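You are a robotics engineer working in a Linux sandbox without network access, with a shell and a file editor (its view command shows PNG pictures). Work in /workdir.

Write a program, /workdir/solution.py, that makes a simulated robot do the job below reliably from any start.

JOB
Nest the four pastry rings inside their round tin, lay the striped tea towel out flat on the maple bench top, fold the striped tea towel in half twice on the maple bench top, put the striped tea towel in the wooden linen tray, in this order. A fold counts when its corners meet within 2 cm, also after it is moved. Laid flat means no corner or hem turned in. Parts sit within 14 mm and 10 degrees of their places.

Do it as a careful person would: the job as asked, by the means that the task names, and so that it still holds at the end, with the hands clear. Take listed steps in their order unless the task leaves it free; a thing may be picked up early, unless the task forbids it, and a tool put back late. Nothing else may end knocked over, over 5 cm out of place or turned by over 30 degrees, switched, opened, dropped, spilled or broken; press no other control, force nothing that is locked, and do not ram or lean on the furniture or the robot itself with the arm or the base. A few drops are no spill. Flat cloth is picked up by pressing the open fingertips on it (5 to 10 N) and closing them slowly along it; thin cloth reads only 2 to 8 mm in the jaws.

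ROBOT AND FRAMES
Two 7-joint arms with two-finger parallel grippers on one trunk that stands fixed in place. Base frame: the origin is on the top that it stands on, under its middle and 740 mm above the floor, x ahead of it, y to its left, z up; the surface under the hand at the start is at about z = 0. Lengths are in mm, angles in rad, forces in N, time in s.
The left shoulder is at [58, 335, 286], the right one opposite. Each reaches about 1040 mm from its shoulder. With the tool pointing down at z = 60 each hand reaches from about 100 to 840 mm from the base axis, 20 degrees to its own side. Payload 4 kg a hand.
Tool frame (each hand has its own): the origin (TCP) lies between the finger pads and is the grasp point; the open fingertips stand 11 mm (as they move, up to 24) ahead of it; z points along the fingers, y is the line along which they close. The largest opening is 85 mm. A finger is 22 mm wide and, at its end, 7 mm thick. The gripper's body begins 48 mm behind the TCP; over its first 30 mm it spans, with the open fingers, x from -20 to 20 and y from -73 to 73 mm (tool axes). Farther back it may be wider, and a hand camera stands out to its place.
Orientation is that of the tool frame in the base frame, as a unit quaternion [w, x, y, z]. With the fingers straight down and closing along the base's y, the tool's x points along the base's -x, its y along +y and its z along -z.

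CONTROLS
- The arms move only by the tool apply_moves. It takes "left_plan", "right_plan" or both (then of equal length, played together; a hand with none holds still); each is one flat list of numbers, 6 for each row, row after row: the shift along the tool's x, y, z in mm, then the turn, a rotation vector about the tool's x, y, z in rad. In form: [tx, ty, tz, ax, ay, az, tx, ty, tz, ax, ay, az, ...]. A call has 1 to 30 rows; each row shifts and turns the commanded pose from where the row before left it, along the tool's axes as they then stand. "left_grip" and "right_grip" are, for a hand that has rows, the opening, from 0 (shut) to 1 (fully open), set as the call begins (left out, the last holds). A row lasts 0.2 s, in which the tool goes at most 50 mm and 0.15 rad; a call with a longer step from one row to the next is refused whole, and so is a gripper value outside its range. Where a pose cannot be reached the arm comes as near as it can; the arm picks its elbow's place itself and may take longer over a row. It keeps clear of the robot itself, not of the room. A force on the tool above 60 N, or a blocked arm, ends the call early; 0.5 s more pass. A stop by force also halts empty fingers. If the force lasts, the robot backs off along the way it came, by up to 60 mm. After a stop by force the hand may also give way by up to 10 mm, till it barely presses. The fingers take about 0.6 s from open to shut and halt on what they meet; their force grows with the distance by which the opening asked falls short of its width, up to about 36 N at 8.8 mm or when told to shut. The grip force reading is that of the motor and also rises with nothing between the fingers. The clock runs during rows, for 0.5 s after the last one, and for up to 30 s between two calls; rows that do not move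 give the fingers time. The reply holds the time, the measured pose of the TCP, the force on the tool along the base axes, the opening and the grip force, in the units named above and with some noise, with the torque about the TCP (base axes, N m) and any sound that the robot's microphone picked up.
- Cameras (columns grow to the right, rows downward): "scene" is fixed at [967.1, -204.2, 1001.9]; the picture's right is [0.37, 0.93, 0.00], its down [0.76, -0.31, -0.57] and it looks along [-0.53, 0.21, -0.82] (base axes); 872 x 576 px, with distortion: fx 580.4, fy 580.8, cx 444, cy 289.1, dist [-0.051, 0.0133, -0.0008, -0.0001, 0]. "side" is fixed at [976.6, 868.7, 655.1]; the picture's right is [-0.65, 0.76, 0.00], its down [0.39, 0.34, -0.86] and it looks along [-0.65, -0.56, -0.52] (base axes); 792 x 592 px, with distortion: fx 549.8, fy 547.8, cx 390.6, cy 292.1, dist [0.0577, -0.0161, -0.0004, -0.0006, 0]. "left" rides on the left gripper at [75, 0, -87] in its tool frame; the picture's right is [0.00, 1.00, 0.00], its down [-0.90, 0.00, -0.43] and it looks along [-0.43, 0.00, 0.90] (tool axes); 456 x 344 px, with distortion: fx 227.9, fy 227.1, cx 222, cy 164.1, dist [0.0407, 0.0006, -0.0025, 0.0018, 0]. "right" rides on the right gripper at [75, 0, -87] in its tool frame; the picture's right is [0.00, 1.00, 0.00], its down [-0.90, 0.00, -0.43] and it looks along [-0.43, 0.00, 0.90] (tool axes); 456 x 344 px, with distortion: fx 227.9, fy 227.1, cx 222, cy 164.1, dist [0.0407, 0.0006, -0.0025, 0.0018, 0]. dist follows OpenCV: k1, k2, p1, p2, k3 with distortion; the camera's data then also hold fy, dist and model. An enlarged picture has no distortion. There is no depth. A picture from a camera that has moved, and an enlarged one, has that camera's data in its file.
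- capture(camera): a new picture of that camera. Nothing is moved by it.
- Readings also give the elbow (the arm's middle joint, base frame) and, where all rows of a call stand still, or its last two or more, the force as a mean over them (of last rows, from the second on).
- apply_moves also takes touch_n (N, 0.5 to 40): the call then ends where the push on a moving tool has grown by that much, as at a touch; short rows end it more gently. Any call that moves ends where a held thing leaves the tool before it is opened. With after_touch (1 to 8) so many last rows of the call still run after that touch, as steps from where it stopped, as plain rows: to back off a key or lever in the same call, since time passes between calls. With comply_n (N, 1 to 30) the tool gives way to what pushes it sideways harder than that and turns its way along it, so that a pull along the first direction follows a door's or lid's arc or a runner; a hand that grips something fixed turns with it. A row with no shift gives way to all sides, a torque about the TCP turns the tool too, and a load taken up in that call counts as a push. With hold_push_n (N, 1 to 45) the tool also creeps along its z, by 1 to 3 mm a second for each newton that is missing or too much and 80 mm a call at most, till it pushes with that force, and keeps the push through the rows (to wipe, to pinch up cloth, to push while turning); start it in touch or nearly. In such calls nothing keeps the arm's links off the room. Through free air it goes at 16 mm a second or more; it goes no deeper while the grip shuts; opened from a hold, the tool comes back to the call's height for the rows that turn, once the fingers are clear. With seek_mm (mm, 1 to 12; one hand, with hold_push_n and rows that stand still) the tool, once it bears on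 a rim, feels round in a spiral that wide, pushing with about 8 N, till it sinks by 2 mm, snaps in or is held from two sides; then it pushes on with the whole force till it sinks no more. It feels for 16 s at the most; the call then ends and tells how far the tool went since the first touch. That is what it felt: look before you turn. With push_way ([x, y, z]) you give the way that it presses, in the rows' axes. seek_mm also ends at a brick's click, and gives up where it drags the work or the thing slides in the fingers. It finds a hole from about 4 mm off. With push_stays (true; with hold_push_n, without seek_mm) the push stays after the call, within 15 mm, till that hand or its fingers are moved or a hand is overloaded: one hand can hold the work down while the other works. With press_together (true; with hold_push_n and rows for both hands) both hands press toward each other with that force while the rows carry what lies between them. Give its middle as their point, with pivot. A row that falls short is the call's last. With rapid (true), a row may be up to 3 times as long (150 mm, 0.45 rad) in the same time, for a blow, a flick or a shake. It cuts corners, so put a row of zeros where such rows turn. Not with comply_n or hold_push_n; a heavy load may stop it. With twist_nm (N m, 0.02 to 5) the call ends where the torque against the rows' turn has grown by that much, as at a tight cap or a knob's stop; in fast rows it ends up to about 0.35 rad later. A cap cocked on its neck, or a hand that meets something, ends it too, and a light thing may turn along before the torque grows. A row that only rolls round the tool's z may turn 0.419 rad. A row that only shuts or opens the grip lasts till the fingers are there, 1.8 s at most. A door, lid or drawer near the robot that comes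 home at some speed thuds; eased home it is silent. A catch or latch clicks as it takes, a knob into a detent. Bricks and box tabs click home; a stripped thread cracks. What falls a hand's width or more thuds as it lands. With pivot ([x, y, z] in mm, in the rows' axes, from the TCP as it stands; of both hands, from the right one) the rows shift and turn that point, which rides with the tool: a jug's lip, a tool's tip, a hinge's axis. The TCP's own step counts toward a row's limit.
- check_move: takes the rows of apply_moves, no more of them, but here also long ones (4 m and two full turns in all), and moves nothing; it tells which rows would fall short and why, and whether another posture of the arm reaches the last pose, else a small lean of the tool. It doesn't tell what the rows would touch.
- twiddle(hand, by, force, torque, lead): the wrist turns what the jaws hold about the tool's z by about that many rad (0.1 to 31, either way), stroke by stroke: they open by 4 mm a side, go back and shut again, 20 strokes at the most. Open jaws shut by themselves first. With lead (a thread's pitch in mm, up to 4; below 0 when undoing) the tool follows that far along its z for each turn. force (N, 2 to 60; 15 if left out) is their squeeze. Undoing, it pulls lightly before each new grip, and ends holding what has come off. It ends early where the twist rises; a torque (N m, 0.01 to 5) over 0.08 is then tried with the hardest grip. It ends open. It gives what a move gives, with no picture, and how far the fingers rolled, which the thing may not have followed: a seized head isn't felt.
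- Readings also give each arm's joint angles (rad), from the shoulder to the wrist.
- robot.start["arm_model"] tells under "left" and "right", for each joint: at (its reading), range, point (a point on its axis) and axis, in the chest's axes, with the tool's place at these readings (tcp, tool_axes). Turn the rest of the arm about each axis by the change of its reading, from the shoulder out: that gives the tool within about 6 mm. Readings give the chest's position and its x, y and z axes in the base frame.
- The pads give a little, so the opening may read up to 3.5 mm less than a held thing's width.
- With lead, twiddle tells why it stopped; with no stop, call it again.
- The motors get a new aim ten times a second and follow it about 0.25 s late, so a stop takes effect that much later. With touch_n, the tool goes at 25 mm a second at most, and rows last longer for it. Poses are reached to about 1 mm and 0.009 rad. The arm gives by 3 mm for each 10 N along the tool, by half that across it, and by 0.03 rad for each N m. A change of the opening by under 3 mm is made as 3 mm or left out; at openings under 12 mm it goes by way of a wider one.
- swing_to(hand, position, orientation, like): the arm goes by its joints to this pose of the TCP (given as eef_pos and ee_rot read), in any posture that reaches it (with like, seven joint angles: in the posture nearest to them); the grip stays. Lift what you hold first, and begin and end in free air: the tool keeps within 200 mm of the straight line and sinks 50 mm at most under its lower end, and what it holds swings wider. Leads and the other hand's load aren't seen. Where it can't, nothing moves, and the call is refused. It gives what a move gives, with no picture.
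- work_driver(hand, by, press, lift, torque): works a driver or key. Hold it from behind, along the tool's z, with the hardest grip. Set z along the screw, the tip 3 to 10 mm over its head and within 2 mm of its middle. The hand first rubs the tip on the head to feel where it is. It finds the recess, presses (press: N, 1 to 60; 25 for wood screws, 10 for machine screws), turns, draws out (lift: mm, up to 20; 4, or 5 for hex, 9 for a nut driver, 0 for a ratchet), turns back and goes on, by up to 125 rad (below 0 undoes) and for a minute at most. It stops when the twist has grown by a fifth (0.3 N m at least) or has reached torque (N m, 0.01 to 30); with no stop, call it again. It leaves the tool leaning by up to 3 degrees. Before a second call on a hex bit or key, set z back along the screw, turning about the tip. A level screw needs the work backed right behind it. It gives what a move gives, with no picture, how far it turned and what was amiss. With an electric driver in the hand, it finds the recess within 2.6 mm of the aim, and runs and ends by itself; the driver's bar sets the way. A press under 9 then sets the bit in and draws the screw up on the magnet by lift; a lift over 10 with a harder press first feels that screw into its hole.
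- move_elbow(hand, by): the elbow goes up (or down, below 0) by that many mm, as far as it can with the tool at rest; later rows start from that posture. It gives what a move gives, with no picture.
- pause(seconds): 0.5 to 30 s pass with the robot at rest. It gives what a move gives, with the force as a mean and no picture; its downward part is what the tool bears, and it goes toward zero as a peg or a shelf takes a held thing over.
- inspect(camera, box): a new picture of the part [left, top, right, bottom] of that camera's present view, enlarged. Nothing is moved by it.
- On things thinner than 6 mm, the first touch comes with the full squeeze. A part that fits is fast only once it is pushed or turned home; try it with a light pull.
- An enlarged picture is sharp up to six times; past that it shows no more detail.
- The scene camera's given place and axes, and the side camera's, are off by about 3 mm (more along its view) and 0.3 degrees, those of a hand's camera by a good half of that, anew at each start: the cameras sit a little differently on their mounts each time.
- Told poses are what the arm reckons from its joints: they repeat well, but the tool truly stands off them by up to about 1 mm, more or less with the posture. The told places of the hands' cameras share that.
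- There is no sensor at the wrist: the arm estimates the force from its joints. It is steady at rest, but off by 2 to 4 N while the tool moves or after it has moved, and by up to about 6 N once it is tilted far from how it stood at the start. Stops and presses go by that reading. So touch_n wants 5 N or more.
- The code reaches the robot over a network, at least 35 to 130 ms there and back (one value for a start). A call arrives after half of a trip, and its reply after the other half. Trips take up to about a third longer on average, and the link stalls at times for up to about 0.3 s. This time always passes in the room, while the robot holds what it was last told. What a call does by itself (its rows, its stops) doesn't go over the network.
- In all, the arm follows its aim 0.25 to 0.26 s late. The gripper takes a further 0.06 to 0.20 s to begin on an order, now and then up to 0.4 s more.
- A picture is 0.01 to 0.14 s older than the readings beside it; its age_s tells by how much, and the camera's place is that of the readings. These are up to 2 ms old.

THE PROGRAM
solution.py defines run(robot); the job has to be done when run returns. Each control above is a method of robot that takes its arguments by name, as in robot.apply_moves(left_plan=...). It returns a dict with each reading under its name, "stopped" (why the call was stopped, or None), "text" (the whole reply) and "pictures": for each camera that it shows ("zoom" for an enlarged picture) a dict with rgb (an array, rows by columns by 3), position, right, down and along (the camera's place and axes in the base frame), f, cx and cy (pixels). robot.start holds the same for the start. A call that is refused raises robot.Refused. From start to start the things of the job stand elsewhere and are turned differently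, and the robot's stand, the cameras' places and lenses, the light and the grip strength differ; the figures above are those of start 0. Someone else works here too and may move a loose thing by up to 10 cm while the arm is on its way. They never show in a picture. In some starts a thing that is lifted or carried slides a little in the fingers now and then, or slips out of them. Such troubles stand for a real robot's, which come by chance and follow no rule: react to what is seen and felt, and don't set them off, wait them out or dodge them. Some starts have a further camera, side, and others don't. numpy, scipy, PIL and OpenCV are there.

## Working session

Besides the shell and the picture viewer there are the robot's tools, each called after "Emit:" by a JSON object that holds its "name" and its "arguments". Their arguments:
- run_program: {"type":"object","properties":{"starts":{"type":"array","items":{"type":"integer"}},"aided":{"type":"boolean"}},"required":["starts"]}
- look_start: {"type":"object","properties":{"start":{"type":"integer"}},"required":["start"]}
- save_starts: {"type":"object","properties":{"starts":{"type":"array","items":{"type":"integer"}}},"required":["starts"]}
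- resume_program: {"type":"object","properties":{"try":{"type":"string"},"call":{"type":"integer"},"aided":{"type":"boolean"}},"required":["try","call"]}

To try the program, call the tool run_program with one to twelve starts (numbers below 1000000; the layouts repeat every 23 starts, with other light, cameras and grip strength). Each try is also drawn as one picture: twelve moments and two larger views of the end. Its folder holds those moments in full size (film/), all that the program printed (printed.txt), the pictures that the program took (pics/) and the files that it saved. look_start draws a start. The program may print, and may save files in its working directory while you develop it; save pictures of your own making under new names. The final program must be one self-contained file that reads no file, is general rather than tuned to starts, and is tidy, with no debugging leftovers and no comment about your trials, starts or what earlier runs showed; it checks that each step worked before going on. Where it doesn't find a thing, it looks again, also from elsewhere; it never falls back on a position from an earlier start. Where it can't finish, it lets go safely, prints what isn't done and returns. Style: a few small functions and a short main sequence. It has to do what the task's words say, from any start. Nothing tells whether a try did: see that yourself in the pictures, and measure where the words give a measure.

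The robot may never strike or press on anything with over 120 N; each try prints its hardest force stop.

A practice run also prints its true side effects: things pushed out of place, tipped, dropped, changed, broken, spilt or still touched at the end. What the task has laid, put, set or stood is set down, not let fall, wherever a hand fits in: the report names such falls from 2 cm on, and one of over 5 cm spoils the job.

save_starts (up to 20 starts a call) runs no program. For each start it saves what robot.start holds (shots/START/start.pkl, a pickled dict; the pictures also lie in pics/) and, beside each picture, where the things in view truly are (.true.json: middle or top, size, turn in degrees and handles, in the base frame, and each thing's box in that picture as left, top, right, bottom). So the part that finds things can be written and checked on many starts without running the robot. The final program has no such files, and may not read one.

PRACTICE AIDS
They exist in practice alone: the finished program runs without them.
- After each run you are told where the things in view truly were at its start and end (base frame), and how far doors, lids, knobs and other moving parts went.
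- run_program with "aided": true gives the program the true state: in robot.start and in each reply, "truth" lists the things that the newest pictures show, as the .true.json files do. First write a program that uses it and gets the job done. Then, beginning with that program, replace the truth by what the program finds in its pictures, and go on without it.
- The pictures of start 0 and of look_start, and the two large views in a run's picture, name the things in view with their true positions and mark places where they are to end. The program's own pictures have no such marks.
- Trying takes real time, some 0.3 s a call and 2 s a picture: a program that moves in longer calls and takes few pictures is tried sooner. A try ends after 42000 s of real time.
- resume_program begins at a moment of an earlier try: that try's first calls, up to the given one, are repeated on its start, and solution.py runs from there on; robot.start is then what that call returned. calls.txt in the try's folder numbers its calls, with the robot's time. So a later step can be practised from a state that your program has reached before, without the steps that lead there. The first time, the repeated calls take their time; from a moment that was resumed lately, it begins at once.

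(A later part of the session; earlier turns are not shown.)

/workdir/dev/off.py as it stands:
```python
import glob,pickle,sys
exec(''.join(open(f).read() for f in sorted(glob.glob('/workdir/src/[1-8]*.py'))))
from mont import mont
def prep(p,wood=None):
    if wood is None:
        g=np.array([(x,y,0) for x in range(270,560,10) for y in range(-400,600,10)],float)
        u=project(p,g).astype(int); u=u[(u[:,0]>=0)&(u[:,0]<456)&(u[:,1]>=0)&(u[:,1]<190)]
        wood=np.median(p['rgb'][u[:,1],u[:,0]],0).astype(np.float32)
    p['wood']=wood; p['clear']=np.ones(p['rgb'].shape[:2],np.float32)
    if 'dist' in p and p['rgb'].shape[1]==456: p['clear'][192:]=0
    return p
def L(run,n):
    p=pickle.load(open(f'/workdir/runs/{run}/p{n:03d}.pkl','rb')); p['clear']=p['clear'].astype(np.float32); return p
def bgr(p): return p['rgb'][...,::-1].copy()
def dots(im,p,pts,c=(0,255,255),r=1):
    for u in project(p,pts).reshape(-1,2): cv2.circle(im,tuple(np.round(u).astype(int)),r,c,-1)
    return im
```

```bash
cd /workdir && cat dev/sum7.py dev/sum8.py dev/pr.py dev/tm.py; ls runs | tail -30; python3 dev/pr.py 065 | head -150
```

```text
import sys,glob,re,ast,numpy as np
for run in sys.argv[1:]:
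  for d in sorted(glob.glob(f'/workdir/runs/{run}_start*'),key=lambda s:int(s.split('start')[1])):
    out=[];stage=None;last=''
    for l in open(d+'/log.txt'):
        m=re.search(r'STEP (\w+)',l)
        if m:
            stage=m.group(1)
            k={'lay_outward':'O','lay_inward':'I','take_long_hem':'H','draw_into_place':'D','set_cloth_down':'down','slide_cloth':'','trailL':'tL','trailR':'tR','fold_across':'|F1','take_middle_line':'|F2','move_folded':'|T'}.get(stage,'')
            if stage.startswith('smooth'): k='s'+stage[-1]
            if stage=='slide_cloth' and 'D'!=(out or [''])[-1]: k='slide'
            if k: out.append(k)
        m=re.search(r'\] span (\d+)',l)
        if m and out and out[-1] in('tL','tR'): out[-1]+=m.group(1)
        if 'PINCH' in l and stage in('take_middle_line','move_folded'): out.append(re.sub(r'/\d+|0 | calls',' ',l.split('PINCH')[1]).strip().replace('  ',' ').replace('ridge ','R'))
        if 'STATE hang' in l:
            c=np.array(ast.literal_eval(l[l.index('[['):]));
            if stage!='fold_across': out.append(str((c[:,2]-c[:,2].min()).tolist()).replace(' ',''))
        if 'STATE laid' in l: out.append('->'+re.search(r'pairs (\S+)',l).group(1)+('' if stage=='fold_across' else '/'+re.search(r'all (\S+)',l).group(1)))
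        if 'SEEN' in l and stage in('fold_along','take_middle_line','move_folded','slide_cloth','nudge') and ' all ' in l and int(re.search(r'all (\S+)',l).group(1))<200: out.append('='+re.search(r'all (\S+)',l).group(1))
        if 'SEEN ?' in l: out.append('?')
        if 'PRINT' in l: out.append('!'+l.split('PRINT')[1].replace('Beginning again with the towel:','').replace('the ','').strip()[:42]+'!')
        if 'Error' in l and 'SEEN ?' not in l: out.append(l.strip())
    print(d.split('start')[-1],' '.join(out))
"""corner offsets in the towel's frame (v away from 2nd crease, u away from 1st crease), relative to the mean; order bottom..top"""
import sys,glob,re,ast,numpy as np
for run in sys.argv[1:]:
  for d in sorted(glob.glob(f'/workdir/runs/{run}_start*'),key=lambda s:int(s.split('start')[1])):
    stage=None;last=None;order=None
    for l in open(d+'/log.txt'):
        m=re.search(r'STEP (\w+)',l)
        if m:
            stage=m.group(1)
            if stage=='fold_across':
                k=[np.argmin(np.linalg.norm(last[0][:,:2]-p,axis=1)) for p in last[1]]; order=[k[3],k[0],k[1],k[2]]
        if ' SEEN ' in l and ' T [[' in l:
            c=np.array(ast.literal_eval(re.search(r' T (\S+)',l).group(1)),float); s=np.array(ast.literal_eval(re.search(r' S (\S+)',l).group(1)),float); last=(c,s)
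            if stage=='fold_across':
                q=c[order]; print(d.split('start')[-1],'F1 far v,u,z',*[f'{x:.0f}' for x in (q[0]-q[1])*[1,-1,1]],'| near',*[f'{x:.0f}' for x in (q[3]-q[2])*[-1,-1,1]],order)
            elif stage in('fold_along','take_middle_line','move_folded','slide_cloth','nudge') and order and np.ptp(c,axis=0).max()<90:
                q=c[order]; k=np.argmin(np.linalg.norm(s-q[:,:2].mean(0),axis=1)); e=[s[k]-s[k-1],s[k]-s[k-3]]; e.sort(key=np.linalg.norm); v,u=[x/np.linalg.norm(x) for x in e]
                o=q[:,:2]-q[1:3,:2].mean(0); f=lambda a:str(np.round(a).astype(int).tolist()).replace(' ','')
                print('   ',stage[:6],'v',f(o@v),'u',f(o@u),'z',f(q[:,2]-q[:,2].min()),'3D',round(max(np.linalg.norm(a-b) for a in q for b in q)),'2D',round(max(np.linalg.norm((a-b)[:2]) for a in q for b in q)))
"""heights and forces at the end of each first pressing call (7 rows)"""
import sys,glob,re,numpy as np
for run in sys.argv[1:]:
  for d in sorted(glob.glob(f'/workdir/runs/{run}_start*')):
    L=open(d+'/log.txt').read().split('\n'); out=[]; on=False; prev={}
    for l in L:
        if 'STAGE room' in l: on=True
        if not on or ' mv ' not in l: continue
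        hs={m[0]:(eval(m[1]),eval(m[2]),float(m[3])) for m in re.findall(r'([lr])(\[[^\]]*\]) F(\[[^\]]*\]) w([\d.]+)',l)}
        if re.search(r'\] 7$',l):
            for h,(p,F,w) in hs.items():
                if h in prev and abs(prev[h][0][0]-p[0])<9 and p[2]<42 and w>30:
                    tip=np.sqrt(57**2-(w/2-5.5)**2)-32.7; out.append(f"{h}{p[2]-tip:.0f}/{F[2]}({prev[h][1][2]})")
        prev.update(hs)
    print(d[-3:],' '.join(out[:34]))
"""montage of logged pictures: tm.py out cols width run:n,n,n run:n ..."""
import sys,os; sys.path.insert(0,'/workdir/dev')
from off import *
def towel_truth(p):
    for o in p.get('truth') or []:
        if 'own_corners' in o: return np.array(o['own_corners'])
def show(run,n,w,mark=True):
    p=L(run,n); im=bgr(p); s=w/im.shape[1]
    im=cv2.resize(im,None,fx=s,fy=s,interpolation=cv2.INTER_AREA)
    c=towel_truth(p)
    if c is not None and mark:
        for i,u in enumerate(project(p,c)*s):
            u=tuple(np.clip(u,-999,2999).astype(int).tolist()); cv2.circle(im,u,2,(0,0,255),-1); cv2.putText(im,str(i),(u[0]+4,u[1]-4),0,0.45,(0,0,255),1)
    cv2.putText(im,f"{run.split('start')[1]}:{n}",(3,14),0,0.5,(0,255,255),1)
    return im
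if __name__=='__main__':
    out,cols,w=sys.argv[1],int(sys.argv[2]),int(sys.argv[3]); ims=[]
    for a in sys.argv[4:]:
        run,ns=a.split(':')
        if ns in('scene','left','right','all'):
            ns=[int(f[1:-4]) for f in sorted(os.listdir('/workdir/runs/'+run)) if f.endswith('.pkl') and int(f[1:-4])>5 and ns in('all',L(run,int(f[1:-4]))['camera'])]
        else: ns=[int(n) for n in ns.split(',')]
        ims+=[show(run,n,w) for n in ns]
    mont(ims,cols,'/workdir/v/'+out+'.png')
050_start112
051_start112
052_start112
053_start112
054_start124
054_start125
054_start126
054_start127
054_start128
054_start129
054_start130
054_start131
055_start127
056_start124
057_start127
058_start124
059_start127
060_start124
061_start127
062_start124
063_start127
064_start124
065_start132
065_start133
065_start134
065_start135
065_start136
065_start137
065_start138
065_start139
132 l2/10(0) r2/8(0) r2/8(0) l2/5(0) r2/8(-1) l2/8(0) r2/8(0) l3/1(0) r2/8(-1) r1/8(0) l2/9(1) r1/10(-1) l2/2(1) r2/9(0) r2/8(0) r1/10(-1) l5/0(1) r2/10(0) l1/4(2) r2/8(0) l3/1(1) r1/10(0) r2/4(0) l2/10(-2) r2/8(-1) l3/6(0) r1/9(1) r2/8(0) l5/3(1) r2/9(-1) l2/9(0) r2/8(0) l5/1(1) r2/9(0)
133 l2/9(-1) r4/7(0) r2/9(0) l2/10(0) r2/9(-1) l2/7(1) r2/9(-1) l2/9(0) r3/10(0) l2/7(1) r2/7(0) l10/8(-1) r4/7(-1) l4/5(0) r2/9(-1) l3/9(0) r2/8(0) l5/7(1) r3/8(-1) l2/8(1) r2/8(1) l2/10(1) r2/8(0)
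134 l2/2(1) r2/8(0) r2/9(-1) l4/2(0) r2/6(0) l1/7(1) r2/8(1) l4/2(1) r2/10(-1) l4/2(1) r2/7(-2)
135 l4/2(1) r2/9(1) r0/9(0) l8/3(2) r1/4(0) l9/3(3) r1/5(2) l4/2(1) r2/1(1) l2/8(2) l7/2(2) r1/9(1) l7/2(1) r1/5(1) l3/3(3) r1/7(1) l2/6(2) l7/4(3) r2/3(1) l6/2(2) l2/2(1) l10/3(3) r3/7(2) l5/2(2) l7/4(3) r1/6(0) l7/3(2) l3/3(2) l4/3(2)
136 l4/2(3) r2/9(0) r1/9(-1) l7/3(1) r3/8(0) l1/6(1) r2/9(0) l2/6(2) l3/2(2) r2/8(-1) l2/4(0) r2/9(-2) l2/3(2) l7/2(2) l4/4(2) r2/9(-2) l5/1(1) r2/10(-1) l2/3(1) r2/9(-1) l2/9(0) r3/11(-1) l5/2(2) r3/8(-1) l11/7(2) l10/6(2) r1/9(-2) l2/3(1) l1/10(1) l2/11(0) r2/9(-2)
137 l1/8(0) r2/7(-1) l2/10(-1) r2/8(-1) l4/6(-1) r2/7(-2) l3/8(0) r1/8(-1) r2/8(-2) l6/1(1) r1/8(-2) l9/8(-1) r2/8(-1) l2/9(0) r2/8(0) l2/8(0) r2/8(0) l2/9(-1) r3/9(-1) l4/2(1) r2/8(0) l3/7(0) r2/9(-2) l3/8(1) r1/7(-1) r2/9(-1) l3/9(0) r2/8(-2)
138 l2/1(0) r3/6(0) l2/9(0) l2/7(0) r2/8(-1) l1/9(0) l1/8(-1) r2/8(-1) r4/2(3) r2/10(0) l2/9(-1) r2/7(0) l2/8(0) r2/8(0) l2/8(-1) r3/10(-1) l2/5(2) r3/9(-1) r10/8(0)
139 l1/9(1) r1/7(1) r1/9(-2) r2/11(1) l2/6(1) r2/10(0) l2/7(-1) r2/9(-1) l2/10(0) r2/11(-1) r3/7(0) l2/9(0) r2/6(-1) l2/7(0) r1/8(-1) l2/9(0) r3/7(0) l2/7(0) l1/9(1) l2/2(1)
```

```bash
cd /workdir && cp -r src /tmp/src_065 && cat /tmp/ed.py && python3 dev/sum7.py 065 && python3 dev/sum8.py 065 | sed 's/\[np.*//' && grep -n "SEEN\|STEP\|PRINT" runs/065_start133/log.txt | cut -c1-230 | tail -32
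```

```text
import re
def sub(path, old, new):
    s=open(path).read(); assert s.count(old)==1,(path,old,s.count(old)); open(path,'w').write(s.replace(old,new))
def between(path, first, last, new):
    s=open(path).read(); i=s.index(first); j=s.index(last,i) if last else len(s); open(path,'w').write(s[:i]+new+s[j:])
132 down tL481 H I D O D s3 I tL471 H I D O D s2 I tL406 H I D O D s1 I down !Not done, because towel would not lie flat!
133 down tL426 H I D |F1 ->4,5 |F2 l3.7 r5.5 jam [2,0,16,4] ->10,2/15 =15 |T l14.1 r11.8 =10 !towel did not stay folded in tray! !hands would come too near each other! down tL ? ? tR ? ? tL ? tR ? tL ? tR ? tL357 tR390 H I D down !Not done, because towel would not lie flat!
134 down tL479 H I D |F1 ->10,13 |F2 l2.3 r3.2 [0,4,15,5] ->16,10/23 =22 |T l4.8 r12.4 =16
135 down tL428 H I D D O D D I tL431 H I tL391 H I tL415 H I down !Not done, because towel would not lie flat!
136 down tL448 H I D O D I s1 O D |F1 ->5,8 |F2 l3.1 r5.2 [0,16,1,0] ->12,11/17 =17 |T l5.2 r11.1 =9 !towel did not stay folded in tray! !hands would come too near each other! down tL ? ? down !towel hangs in a bundle! tL ? ? tR483 H I D down !Not done, because towel would not lie flat!
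137 !Trying again: fingers did not get hold! down tL333 tR485 H I D tL471 H I D O D |F1 ->7,8 |F2 l3.5 r3.2 [0,21,4,2] ->17,13/26 =26 !corners of second fold do not meet! tL ? tR418 H I tL479 H I D down !Not done, because towel would not lie flat!
138 !Trying again: fingers did not get hold! down tL434 H I tL432 H I tL480 H I D |F1 ->7,12 |F2 l3.4 r4.2 [1,8,17,0] ->14,14/18 =18 |T l6.1 r14.8 =20 =20
139 down tL483 H I D |F1 ->4,9 |F2 l3.6 r2.3 !fingers did not get hold of both open hems! tL ? tR ? tL ? tR ? tL ? tR ? tL ? tR469 H I down !Not done, because towel would not lie flat!
133 F1 far v,u,z 2 3 2 | near 1 5 0 
    take_m v [-12,-2,2,3] u [2,1,-1,-1] z [0,2,3,4] 3D 15 2D 15
    move_f v [-4,-2,2,4] u [3,1,-1,-4] z [0,1,2,3] 3D 10 2D 10
134 F1 far v,u,z -6 -0 8 | near 6 11 4 
    take_m v [-17,-1,1,4] u [0,7,-7,1] z [0,2,0,5] 3D 22 2D 21
    move_f v [-10,-2,2,4] u [1,5,-5,-1] z [0,4,1,8] 3D 16 2D 14
136 F1 far v,u,z 1 8 2 | near -3 4 0 
    take_m v [-11,-3,3,-7] u [7,0,0,6] z [0,0,6,6] 3D 17 2D 16
    move_f v [-3,-1,1,-4] u [4,0,0,2] z [0,2,7,8] 3D 9 2D 6
137 F1 far v,u,z 4 3 6 | near -5 4 3 
    take_m v [-17,-4,4,-12] u [4,2,-2,4] z [0,0,15,15] 3D 26 2D 21
138 F1 far v,u,z -3 -3 5 | near -6 7 7 
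    take_m v [-17,-2,2,-8] u [-2,0,0,3] z [0,0,1,10] 3D 18 2D 18
    move_f v [-6,-1,1,-15] u [-1,1,-1,8] z [0,1,3,9] 3D 20 2D 19
    nudge v [-6,-1,1,-16] u [0,1,-1,8] z [0,1,3,9] 3D 20 2D 19
139 F1 far v,u,z -3 -0 2 | near -3 1 8 
475:[393|619] SEEN open 0.17 top 180 area 0.03 miss [52,138,17,229] len [233,121,309,338] pairs 102,53 all 102 T [[440,325,35],[415,402,97],[416,375,18],[441,330,32]] S [[331,151],[152,301],[268,267],[536,419]]
480:[398|633] SEEN open 0.25 top 83 area 0.12 miss [2,0,0,6] len [226,46,197,127] pairs 71,22 all 88 T [[472,304,17],[409,333,2],[451,265,8],[470,271,18]] S [[469,208],[252,272],[244,228],[396,103]]
492:[408|651] STEP stretch
499:[413|660] STEP trailR
503:[417|670] SEEN ? AttributeError("'NoneType' object has no attribute 'outline'")
508:[422|683] SEEN open 0.27 top 180 area 0.14 miss [10,2,0,3] len [125,123,202,138] pairs 99,48 all 324 T [[299,179,12],[398,182,11],[456,-104,19],[493,-75,8]] S [[400,191],[289,134],[268,13],[462,69]]
522:[434|703] STEP stretch
529:[439|713] STEP trailL
533:[443|723] SEEN ? AttributeError("'NoneType' object has no attribute 'outline'")
538:[448|736] SEEN open 0.31 top 176 area 0.17 miss [1,1,6,5] len [211,165,232,74] pairs 49,78 all 305 T [[415,368,148],[420,393,106],[526,124,8],[470,179,7]] S [[515,194],[313,256],[296,92],[526,120]]
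550:[458|748] STEP stretch
557:[463|758] STEP trailR
561:[467|768] SEEN ? AttributeError("'NoneType' object has no attribute 'outline'")
566:[472|779] SEEN open 0.21 top 181 area 0.10 miss [2,4,1,4] len [143,82,142,38] pairs 108,57 all 276 T [[448,206,10],[411,105,1],[451,-70,1],[494,-32,1]] S [[451,102],[308,101],[313,24],[449,64]]
578:[482|792] STEP stretch
585:[487|801] STEP trailL
589:[491|811] SEEN open 0.18 top 293 area 0.07 miss [11,2,11,7] len [101,116,51,106] pairs 242,85 all 328 T [[380,242,15],[419,396,198],[452,218,9],[438,135,1]] S [[461,199],[368,237],[356,122],[406,111]]
601:[501|824] STEP stretch
608:[506|834] STEP trailR
612:[510|844] SEEN open 0.22 top 305 area 0.07 miss [1,1,2,1] len [67,109,155,92] pairs 185,273 all 345 T [[374,-37,4],[392,147,11],[487,9,7],[389,-124,224]] S [[397,142],[335,117],[296,19],[444,63]]
624:[520|856] STEP stretch
628:[522|863] STEP take_long_hem
631:[525|868] SEEN open 0.48 top 69 area 0.17 miss [8,8,356,43] len [100,453,498,351] pairs 426,280 all 445 T [[273,-3,4],[537,330,36],[375,154,4],[470,-109,16]] S [[546,372],[461,344],[60,133],[545,22]]
637:[531|874] SEEN open 0.54 top 69 area 0.43 miss [0,1,1,6] len [77,355,274,377] pairs 426,287 all 444 T [[274,-2,4],[537,331,36],[374,160,3],[476,-108,8]] S [[530,280],[456,303],[275,-3],[527,-97]]
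649:[541|887] STEP lay_inward
650:[541|887] STEP stretch
667:[557|914] SEEN open 0.98 top 10 area 0.95 miss [0,4,6,2] len [314,470,311,471] pairs 461,468 all 573 T [[262,-82,1],[268,379,10],[598,382,1],[598,-86,-2]] S [[576,385],[262,383],[266,-88],[577,-86]]
668:[557|914] STEP draw_into_place
669:[557|914] STEP slide_cloth
676:[563|924] STEP set_cloth_down
679:[565|927] PRINT Not done, because the towel would not lie flat: lay the towel flat, fold it twice and put it in the tray
682:[567|929] STEP slide_tray
```

```bash
cd /workdir && grep -n "SEEN\|STEP\|PRINT\|PINCH\|span" runs/065_start137/log.txt | cut -c1-200 | sed -n '/second fold/,$p' | head -40; echo; grep -n "SEEN\|STEP\|PRINT\|PINCH\|span" runs/065_start132/log.txt | cut -c1-230 | grep -A1 "lay_inward\|lay_outward\|draw_into\|smooth_corner\|SEEN open [01].[90]" | grep -v "^--" | grep -v "stretch\|slide_cloth" | head -60
```

```text
476:[387|590] PRINT Beginning again with the towel: the corners of the second fold do not meet
477:[387|590] STEP take_up_again
488:[397|608] PINCH l5.1/16 
491:[399|617] STEP spread_towel
494:[401|623] STEP trailL
498:[405|634] SEEN ? AttributeError("'NoneType' object has no attribute 'outline'")
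503:[410|648] SEEN open 0.19 top 184 area 0.04 miss [375,51,252,0] len [358,294,296,389] pairs 16,183 all 191 T [[403,335,155],[388,334,161],[353,223,9],[394,340,143]] S [[656,492],[465,189],[349,-81]
508:[415|661] SEEN open 0.28 top 85 area 0.12 miss [1,0,0,8] len [142,136,144,84] pairs 16,170 all 172 T [[404,335,54],[389,334,60],[346,182,2],[395,339,43]] S [[445,196],[310,237],[283,130],[427,126]
519:[425|674] PINCH r4.3/17 
520:[425|674] STEP stretch
523:[427|678] span 206.04
527:[430|683] STEP trailR
531:[434|693] SEEN open 0.16 top 322 area 0.03 miss [50,166,25,135] len [130,140,115,90] pairs 292,257 all 356 T [[454,142,1],[361,-129,56],[429,-110,251],[431,-21,10]] S [[523,108],[639,50],[498,56],
542:[444|706] PINCH l3.5/15 
543:[444|706] STEP stretch
546:[446|712] span 418.14
547:[446|712] STEP take_long_hem
550:[449|718] SEEN open 0.45 top 81 area 0.32 miss [29,16,22,1] len [281,184,233,379] pairs 364,293 all 407 T [[521,322,34],[352,1,1],[545,-84,11],[357,141,23]] S [[534,331],[331,137],[316,-11],[546,-
556:[455|724] SEEN open 0.52 top 62 area 0.37 miss [1,1,6,11] len [78,303,237,410] pairs 362,295 all 407 T [[521,322,34],[354,2,1],[544,-83,1],[355,142,23]] S [[529,259],[455,258],[340,-13],[531,-151]
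567:[465|737] PINCH r2.4/16 
568:[465|737] STEP lay_inward
569:[465|737] STEP stretch
572:[467|741] span 352.88
586:[481|763] SEEN open 0.85 top 25 area 0.82 miss [8,0,17,2] len [269,381,323,463] pairs 405,459 all 543 T [[283,328,1],[275,-77,1],[583,-124,14],[571,335,1]] S [[577,335],[313,283],[256,-93],[577,-1
601:[495|782] PINCH l4.1/23 jamjam
603:[496|783] STEP trailL
607:[500|794] SEEN open 0.29 top 306 area 0.17 miss [1,1,1,9] len [179,167,99,191] pairs 283,277 all 414 T [[375,341,278],[427,255,13],[382,22,14],[360,298,32]] S [[465,189],[294,242],[312,76],[391,17
618:[510|812] PINCH r2.4/12 
619:[510|812] STEP stretch
622:[512|818] span 479.19
623:[512|818] STEP take_long_hem
626:[515|823] SEEN open 0.45 top 65 area 0.39 miss [6,15,9,36] len [264,206,214,455] pairs 339,410 all 487 T [[504,349,36],[364,42,1],[542,-137,37],[334,216,23]] S [[542,339],[308,218],[343,28],[503,-
632:[521|830] SEEN open 0.47 top 65 area 0.37 miss [0,14,8,0] len [235,210,211,326] pairs 333,412 all 482 T [[503,350,37],[366,49,1],[537,-130,3],[330,226,22]] S [[532,261],[314,231],[351,36],[531,-65
643:[531|847] PINCH r2.4/11 
644:[531|847] STEP lay_inward
645:[531|847] STEP stretch
648:[533|852] span 346.75
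662:[547|874] SEEN open 0.87 top 25 area 0.86 miss [18,6,15,4] len [292,409,320,465] pairs 408,457 all 547 T [[270,328,1],[274,-80,1],[589,-116,5],[559,340,1]] S [[576,343],[287,310],[258,-98],[577,-1
663:[547|874] STEP draw_into_place
664:[547|874] STEP slide_cloth

242:[188|242] STEP lay_inward
260:[204|265] SEEN open 0.9 top 32 area 0.90 miss [1,6,5,5] len [295,460,303,479] pairs 474,453 all 558 T [[610,221,-2],[552,-249,1],[272,-218,1],[274,235,5]] S [[576,228],[282,244],[256,-214],[557,-250]]
261:[204|265] STEP draw_into_place
271:[213|279] SEEN open 0.92 top 28 area 0.95 miss [2,8,1,4] len [342,457,308,478] pairs 476,449 all 564 T [[567,232,9],[527,-242,1],[246,-211,10],[231,238,5]] S [[571,234],[229,246],[225,-208],[531,-242]]
282:[223|293] PINCH l2.2/40 r2.2/41 
283:[223|293] STEP lay_outward
295:[232|312] STEP draw_into_place
306:[241|328] STEP smooth_corner3
317:[252|343] SEEN open 0.91 top 18 area 0.95 miss [2,2,3,3] len [300,479,311,476] pairs 471,470 all 545 T [[530,253,4],[538,-218,1],[258,-219,8],[266,251,1]] S [[532,258],[232,256],[230,-223],[541,-218]]
328:[262|357] PINCH l2.5/33 r2.2/28 
329:[262|357] STEP lay_inward
415:[337|476] STEP lay_inward
433:[353|502] SEEN open 0.92 top 28 area 0.95 miss [2,0,12,4] len [298,430,313,475] pairs 439,466 all 541 T [[289,237,2],[259,-201,11],[553,-235,8],[579,230,1]] S [[576,234],[279,223],[246,-204],[557,-240]]
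434:[353|502] STEP draw_into_place
444:[362|515] SEEN open 0.98 top 17 area 1.01 miss [4,4,12,5] len [336,464,322,471] pairs 457,462 all 571 T [[226,262,14],[244,-195,11],[547,-210,9],[552,252,1]] S [[554,257],[219,265],[229,-199],[550,-215]]
455:[372|533] PINCH l2.5/20 r2.2/20 
456:[372|533] STEP lay_outward
468:[381|551] STEP draw_into_place
478:[390|565] SEEN open 1.0 top 14 area 1.03 miss [13,2,15,1] len [340,478,335,472] pairs 463,457 all 577 T [[235,252,11],[246,-211,10],[568,-219,8],[565,238,1]] S [[569,251],[229,255],[234,-223],[569,-221]]
479:[390|565] STEP smooth_corner2
490:[401|579] SEEN open 1.0 top 14 area 1.04 miss [12,1,13,2] len [338,477,338,476] pairs 464,461 all 576 T [[232,245,12],[239,-219,9],[563,-226,8],[560,235,1]] S [[564,247],[226,249],[227,-229],[565,-228]]
501:[411|592] PINCH l2.9/34 r2.2/32 
502:[411|592] STEP lay_inward
574:[473|694] STEP lay_inward
593:[489|719] STEP draw_into_place
615:[508|746] STEP lay_outward
627:[517|763] STEP draw_into_place
637:[526|778] SEEN open 0.91 top 22 area 0.95 miss [7,11,5,8] len [331,447,330,430] pairs 372,444 all 525 T [[553,190,1],[546,-182,4],[217,-185,3],[258,257,1]] S [[557,241],[227,259],[221,-188],[551,-189]]
638:[526|778] STEP smooth_corner1
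649:[537|792] SEEN open 0.9 top 22 area 0.94 miss [7,14,6,10] len [330,448,330,432] pairs 372,442 all 519 T [[551,193,1],[545,-179,4],[217,-185,3],[260,255,1]] S [[554,244],[225,259],[220,-189],[550,-188]]
660:[547|807] PINCH l3.2/41 r2.9/40 
661:[547|807] STEP lay_inward
```

```bash
cd /workdir && grep -n " mv " runs/065_start135/log.txt | sed -n '120,175p' | cut -c1-200
```

```text
207:[162|219]    mv r[530,-57,120] F[0,-1,0] w40.1/0.1 j[0.8,0.8,0.5] 1
208:[163|221]    mv r[369,72,306] F[-1,-1,0] w84.7/0.0 j[1.2,0.5,0.5] 7
210:[165|224]    mv r[384,8,34] F[0,0,0] w56.1/0.0 j[1.2,0.8,0.7] 11
211:[166|226]    mv r[384,8,20] F[-2,-2,9] w56.4/2.5 j[1.2,0.8,0.7] 7
212:[167|227]    mv r[384,8,22] F[-2,-1,9] w47.3/2.0 j[1.2,0.8,0.7] 1
213:[168|228]    mv r[384,8,23] F[-2,0,9] w37.7/1.3 j[1.2,0.8,0.7] 1
214:[169|229]    mv r[384,8,24] F[-3,-2,10] w27.9/1.9 j[1.2,0.8,0.7] 1
215:[170|230]    mv r[384,8,25] F[-2,-1,9] w18.4/1.3 j[1.2,0.8,0.7] 1
216:[171|232]    mv r[383,8,25] F[-2,-1,8] w9.2/1.4 j[1.2,0.8,0.7] 1
217:[172|232]    mv r[383,7,26] F[0,-2,0] w8.8/0.6 j[1.2,0.8,0.7] 1
218:[173|238]    mv r[383,8,27] F[0,-2,1] w2.4/17.8 j[1.2,0.8,0.7] 1
219:[174|239]    mv r[383,8,45] F[2,-1,0] w2.4/17.7 j[1.2,0.8,0.7] 1
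223:[175|242]    mv l[421,315,353] F[1,0,2] w2.4/34.9 j[0.3,0.1,0.3] r[422,-34,354] F[0,-1,0] w2.4/17.6 j[1.2,0.4,0.8] 7
224:[176|244]    mv l[421,326,353] F[0,-1,1] w2.4/34.4 j[0.3,0.1,0.4] r[421,-45,354] F[0,1,1] w2.4/17.1 j[1.1,0.4,0.8] 12 stopped in row 6 (right hand): the force on the tool changed by as much as was
226:[177|246]    mv l[620,326,345] F[0,0,3] w2.4/34.6 j[0.2,0.6,0.3] r[618,-43,344] F[-1,1,0] w2.4/17.0 j[0.7,0.8,0.7] 7
227:[178|249]    mv l[324,324,33] F[0,0,3] w2.4/34.7 j[0.1,0.5,0.1] r[325,-40,34] F[0,-1,1] w2.4/17.5 j[1.2,0.7,0.6] 16
228:[179|251]    mv l[324,324,30] F[0,0,4] w2.4/34.2 j[0.1,0.5,0.1] r[325,-40,27] F[1,-1,2] w2.4/17.0 j[1.2,0.7,0.6] 4
229:[180|252]    mv l[322,327,30] F[0,0,2] w12.2/0.0 j[0.1,0.5,0.1] r[322,-44,27] F[0,-1,0] w12.2/0.0 j[1.2,0.7,0.6] 1
230:[181|253]    mv l[319,330,28] F[0,0,3] w20.4/0.1 j[0.1,0.5,0.1] r[320,-46,25] F[1,-1,4] w20.4/0.0 j[1.2,0.7,0.6] 1
231:[182|255]    mv l[316,333,27] F[0,0,2] w28.6/0.1 j[0.1,0.5,0.1] r[316,-49,24] F[1,-1,6] w29.6/0.2 j[1.2,0.7,0.6] 1
232:[183|256]    mv l[313,336,26] F[0,0,2] w37.7/0.0 j[0.0,0.5,0.1] r[314,-51,24] F[2,-1,6] w37.7/0.3 j[1.2,0.7,0.5] 1
233:[184|257]    mv l[310,339,24] F[0,0,2] w45.6/0.1 j[0.0,0.5,0.1] r[310,-54,23] F[1,0,7] w45.9/1.2 j[1.2,0.7,0.5] 1
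234:[185|259]    mv l[307,342,23] F[0,-2,2] w53.7/0.1 j[-0.0,0.5,0.1] r[308,-58,21] F[2,0,4] w54.1/0.5 j[1.2,0.7,0.5] 1
235:[186|260]    mv l[304,345,21] F[1,0,2] w62.6/0.0 j[-0.0,0.6,0.1] r[304,-61,20] F[0,0,1] w62.6/0.7 j[1.2,0.7,0.5] 1
236:[187|261]    mv l[304,345,91] F[1,1,0] w62.6/0.1 j[0.2,0.3,0.3] r[304,-62,89] F[1,-1,0] w61.9/0.1 j[1.3,0.5,0.7] 2
237:[188|262]    mv l[304,344,120] F[-1,0,1] w62.6/0.0 j[0.2,0.2,0.3] r[304,-60,120] F[1,-1,0] w61.9/0.0 j[1.4,0.5,0.8] 1
238:[189|265]    mv l[412,141,384] F[-1,2,2] w85.3/0.1 j[0.6,0.2,0.1] r[401,-440,331] F[-1,0,1] w61.9/0.0 j[0.6,0.2,1.1] 11
242:[191|269]    mv l[305,294,37] F[0,2,2] w40.5/0.0 j[0.2,0.5,0.1] r[302,-25,38] F[0,-1,0] w40.1/0.0 j[1.2,0.7,0.5] 13
243:[192|271]    mv l[304,293,30] F[0,1,3] w40.5/0.1 j[0.2,0.5,0.1] r[303,-26,23] F[0,-1,4] w40.5/0.5 j[1.2,0.7,0.4] 7
244:[193|273]    mv l[266,306,26] F[0,1,1] w40.5/0.0 j[0.1,0.6,0.1] r[265,-22,23] F[2,-1,7] w40.5/0.7 j[1.3,0.7,0.4] 6
245:[194|274]    mv l[267,306,34] F[0,2,0] w40.5/0.2 j[0.2,0.5,0.1] r[262,-23,28] F[0,-1,0] w40.5/0.0 j[1.3,0.7,0.5] 1
246:[195|275]    mv l[267,306,34] F[0,2,0] w50.3/0.1 j[0.1,0.5,0.1] r[263,-23,28] F[1,-1,1] w50.3/0.0 j[1.3,0.7,0.5] 1
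247:[196|277]    mv l[267,305,104] F[0,0,1] w50.3/0.1 j[0.2,0.3,0.1] r[263,-23,97] F[0,-2,1] w50.0/0.1 j[1.4,0.5,0.6] 3
248:[197|278]    mv l[267,305,120] F[0,-1,1] w50.3/0.0 j[0.2,0.2,0.1] r[263,-23,120] F[-1,-1,0] w50.3/0.0 j[1.5,0.5,0.6] 1
249:[198|281]    mv l[411,142,385] F[-1,1,2] w85.3/0.1 j[0.5,0.2,0.0] r[400,-439,331] F[0,0,0] w50.3/0.0 j[0.7,0.2,1.2] 12
253:[200|285]    mv l[289,308,36] F[-2,0,3] w40.5/0.1 j[0.1,0.5,0.1] r[266,-13,37] F[0,0,2] w40.5/0.1 j[1.4,0.7,0.5] 13
254:[201|287]    mv l[288,308,31] F[0,0,3] w40.5/0.2 j[0.1,0.5,0.1] r[265,-12,23] F[0,0,5] w40.5/0.2 j[1.3,0.7,0.5] 7
255:[202|288]    mv l[266,305,29] F[1,1,1] w40.5/0.0 j[0.1,0.5,0.0] r[264,-22,23] F[1,1,7] w40.8/1.0 j[1.3,0.7,0.5] 3
256:[203|289]    mv l[266,305,37] F[1,2,0] w40.5/0.1 j[0.1,0.5,0.1] r[263,-24,28] F[0,-1,-1] w40.5/0.0 j[1.3,0.7,0.5] 1
257:[204|290]    mv l[266,305,37] F[1,2,0] w50.3/0.1 j[0.1,0.5,0.1] r[263,-23,28] F[0,0,0] w50.3/0.1 j[1.3,0.7,0.5] 1
258:[205|292]    mv l[266,305,107] F[0,1,1] w50.3/0.0 j[0.2,0.3,0.1] r[263,-23,99] F[0,-1,1] w50.3/0.0 j[1.4,0.5,0.6] 3
259:[206|292]    mv l[266,305,120] F[0,2,1] w50.3/0.1 j[0.2,0.2,0.1] r[263,-23,120] F[0,-1,-1] w50.3/0.0 j[1.5,0.5,0.7] 1
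260:[207|295]    mv l[410,141,385] F[0,0,0] w85.3/0.1 j[0.5,0.2,-0.0] r[400,-440,331] F[0,-2,1] w50.3/0.1 j[0.7,0.2,1.3] 12
262:[209|299]    mv l[546,334,35] F[0,0,1] w56.4/0.1 j[-0.1,0.8,-0.1] r[531,-66,34] F[0,-1,1] w56.4/0.0 j[0.8,0.9,0.6] 12
263:[210|301]    mv l[546,335,24] F[0,1,2] w56.4/0.1 j[-0.1,0.8,-0.1] r[531,-66,22] F[0,-1,1] w56.4/0.0 j[0.8,0.9,0.6] 7
264:[211|302]    mv l[547,335,23] F[-2,1,5] w46.2/0.4 j[-0.0,0.8,-0.1] r[533,-66,22] F[-1,-3,9] w46.9/1.3 j[0.8,0.9,0.6] 1
265:[212|303]    mv l[548,335,24] F[0,3,8] w36.7/1.7 j[-0.0,0.8,-0.1] r[533,-65,24] F[0,-2,9] w36.7/1.2 j[0.8,0.9,0.6] 1
266:[213|304]    mv l[548,334,25] F[0,1,9] w27.2/2.1 j[-0.0,0.8,-0.1] r[533,-65,24] F[0,-1,9] w27.5/1.4 j[0.8,0.9,0.6] 1
267:[214|305]    mv l[548,335,26] F[0,1,9] w17.7/2.1 j[-0.1,0.8,-0.1] r[533,-66,25] F[0,-2,8] w17.7/1.0 j[0.8,0.9,0.6] 1
268:[215|306]    mv l[548,334,26] F[-1,0,10] w7.5/0.9 j[-0.0,0.8,-0.1] r[534,-65,25] F[1,0,8] w8.2/0.8 j[0.8,0.9,0.6] 1
269:[216|308]    mv l[546,335,26] F[0,0,3] w7.1/0.0 j[-0.0,0.8,-0.1] r[531,-66,25] F[1,-1,3] w7.5/0.8 j[0.8,0.9,0.6] 1
270:[217|314]    mv l[546,335,26] F[0,1,4] w0.0/14.3 j[-0.0,0.8,-0.1] r[531,-66,25] F[0,0,3] w2.4/28.0 j[0.8,0.9,0.6] 1
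271:[218|314]    mv l[546,334,44] F[-1,2,2] w0.0/14.2 j[-0.1,0.7,-0.1] r[531,-67,42] F[0,-1,0] w2.4/27.5 j[0.8,0.9,0.6] 1
273:[219|316]    mv l[538,325,33] F[0,0,2] w61.5/0.0 j[-0.0,0.8,-0.1] 4
274:[220|318]    mv l[538,325,20] F[0,0,8] w61.9/0.5 j[-0.0,0.8,-0.1] 7
275:[221|319]    mv l[540,325,22] F[0,0,11] w52.4/2.3 j[-0.0,0.8,-0.1] 1
```

```bash
cd /workdir && sed -n '/STEP move_folded/,/PRINT/p' runs/065_start133/log.txt | cut -c1-220 | head -60; ls runs/065_start133/*.pkl | tail -30 | tr '\n' ' '
```

```text
[271|383] STEP move_folded
[272|388]    mv l[368,193,27] F[0,1,1] w79.9/0.1 j[0.6,0.6,0.3] r[341,12,27] F[1,-2,0] w79.9/0.2 j[0.5,0.8,-0.5] 13
[273|390]    mv l[368,192,14] F[1,1,7] w81.0/2.6 j[0.6,0.7,0.3] r[341,12,14] F[0,-1,7] w81.0/2.3 j[0.5,0.8,-0.5] 7
[274|391]    mv l[368,193,17] F[4,0,13] w74.0/6.6 j[0.6,0.6,0.3] r[340,14,17] F[4,-3,11] w73.6/5.1 j[0.5,0.8,-0.5] 1
[275|393]    mv l[365,193,20] F[6,-1,16] w63.6/7.0 j[0.6,0.6,0.3] r[336,15,20] F[5,-3,12] w63.3/6.5 j[0.5,0.8,-0.5] 1
[276|394]    mv l[356,194,21] F[2,2,15] w54.0/3.4 j[0.6,0.6,0.3] r[328,16,21] F[0,-1,15] w54.4/3.9 j[0.5,0.8,-0.5] 1
[277|395]    mv l[352,194,23] F[1,-1,15] w44.0/2.4 j[0.6,0.6,0.3] r[326,17,24] F[4,0,14] w41.4/3.1 j[0.5,0.8,-0.5] 1
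[278|396]    mv l[350,195,25] F[5,0,11] w33.7/2.9 j[0.6,0.6,0.3] r[322,17,25] F[4,-1,12] w32.9/1.7 j[0.5,0.8,-0.6] 1
[279|398]    mv l[347,195,26] F[5,0,11] w23.7/3.0 j[0.6,0.6,0.3] r[319,17,26] F[4,-1,10] w24.4/3.9 j[0.5,0.8,-0.6] 1
[280|399]    mv l[343,196,26] F[6,0,8] w16.3/10.1 j[0.6,0.7,0.3] r[314,18,26] F[3,0,9] w15.5/6.0 j[0.4,0.9,-0.6] 1
[281|400]    mv l[338,197,26] F[3,0,10] w14.4/24.4 j[0.6,0.7,0.3] r[310,19,26] F[3,-1,10] w12.6/22.7 j[0.4,0.9,-0.6] 1
[282|401]    mv l[338,197,26] F[3,0,10] w14.4/24.3 j[0.6,0.7,0.3] r[310,19,26] F[3,-1,9] w12.6/22.2 j[0.4,0.9,-0.6] 1
[283|402]    mv l[335,198,40] F[0,0,-1] w14.1/22.9 j[0.7,0.6,0.3] r[308,18,39] F[0,1,-1] w11.8/21.8 j[0.4,0.8,-0.6] 1
[283|402] PINCH l14.1/23 r11.8/22 
[284|402] STATE T0 open 0.19 top 52 pairs 10,2 all 13 [[199,7,3],[208,4,1],[197,10,5],[198,9,3]]
[285|406]    mv l[470,-21,44] F[-1,0,-1] w11.5/22.7 j[0.7,0.8,0.0] r[289,-34,44] F[2,-1,-2] w10.4/18.6 j[0.8,0.6,-0.1] 18
[286|406] STATE T2 w11.5,10.4 open 0.18 top 59 pairs 8,2 all 11 [[254,62,3],[251,55,1],[256,64,6],[256,64,4]]
[287|410]    mv l[483,-204,44] F[0,0,0] w11.5/22.8 j[0.4,1.0,-0.6] r[302,-218,45] F[3,-1,0] w10.4/17.2 j[1.0,0.8,0.2] 15
[288|410] STATE T3 w11.5,10.4 open 0.18 top 58 pairs 3,4 all 10 [[267,-145,9],[265,-146,7],[272,-140,12],[269,-142,10]]
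[289|412]    mv l[484,-220,39] F[0,1,-1] w11.5/22.6 j[0.9,1.2,0.1] r[304,-233,40] F[1,1,0] w10.4/17.9 j[0.2,0.5,-0.2] 5
[290|412] STATE T4 w11.5,10.4 open 0.19 top 53 pairs 3,4 all 9 [[268,-141,9],[266,-142,7],[272,-136,11],[269,-138,10]]
[291|414]    mv l[483,-221,39] F[-1,2,-2] w40.3/0.0 j[0.9,1.2,0.1] r[304,-233,38] F[0,0,0] w40.3/0.1 j[0.2,0.5,-0.2] 1
[292|416]    mv l[483,-220,110] F[1,0,-1] w40.3/0.0 j[0.9,1.1,0.1] r[304,-233,108] F[1,0,-2] w40.3/0.1 j[0.1,0.3,-0.4] 3
[293|416]    mv l[484,-221,120] F[0,0,1] w40.3/0.1 j[0.9,1.1,0.1] 1
[294|421]    mv l[298,641,330] F[1,0,0] w84.7/0.0 j[-0.3,0.2,0.9] 19
[295|422]    mv r[303,-233,120] F[1,0,-1] w40.3/0.0 j[0.0,0.3,-0.4] 1
[296|424]    mv r[402,-290,424] F[0,0,-1] w85.1/0.0 j[-0.2,0.1,-0.3] 8
[297|424] < measure_wooden Rect([392.0, -208.0] 4.0 [320, 260]) TRUE [[392.00,-205.00,15.00],0]
[298|426]    mv l[299,640,330] F[0,1,-1] w84.7/0.0 j[-0.2,0.2,0.9] r[392,-208,306] F[0,0,-1] w85.1/0.2 j[0.0,0.1,-0.4] 5
[299|426] SEEN open 0.23 top 51 area 0.23 miss [3,9,11,2] len [241,156,246,139] pairs 3,4 all 10 T [[268,-140,8],[266,-142,7],[272,-134,10],[269,-136,9]] S [[506,-118],[266,-134],[265,-290],[509,-257]]
[299|426] PRINT Beginning again with the towel: the towel did not stay folded in the tray
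runs/065_start133/p259.pkl runs/065_start133/p262.pkl runs/065_start133/p271.pkl runs/065_start133/p297.pkl runs/065_start133/p299.pkl runs/065_start133/p302.pkl runs/065_start133/p310.pkl runs/065_start133/p312.pkl runs/065_start133/p328.pkl runs/065_start133/p333.pkl runs/065_start133/p338.pkl runs/065_start133/p357.pkl runs/065_start133/p362.pkl runs/065_start133/p367.pkl runs/065_start133/p388.pkl runs/065_start133/p393.pkl runs/065_start133/p398.pkl runs/065_start133/p417.pkl runs/065_start133/p422.pkl runs/065_start133/p443.pkl runs/065_start133/p448.pkl runs/065_start133/p467.pkl runs/065_start133/p472.pkl runs/065_start133/p491.pkl runs/065_start133/p510.pkl runs/065_start133/p525.pkl runs/065_start133/p531.pkl runs/065_start133/p557.pkl runs/065_start133/p567.pkl runs/065_start133/p575.pkl 
```

```bash
cd /workdir && grep -n "SEEN" runs/065_start136/log.txt | grep "all 9 " | cut -c1-60; grep "SEEN" runs/065_start134/log.txt | tail -1 | cut -c1-120;  python3 dev/tm.py t1 3 520 065_start133:297,299,302
```

```text
491:[407|586] SEEN open 0.25 top 39 area 0.25 miss [1,4,6,2]
511:[420|608] SEEN open 0.25 top 38 area 0.11 miss [87,0,1,0
[285|403] SEEN open 0.25 top 32 area 0.25 miss [3,3,5,6] len [240,162,233,163] pairs 9,8 all 16 T [[287,-119,13],[290,-1
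```

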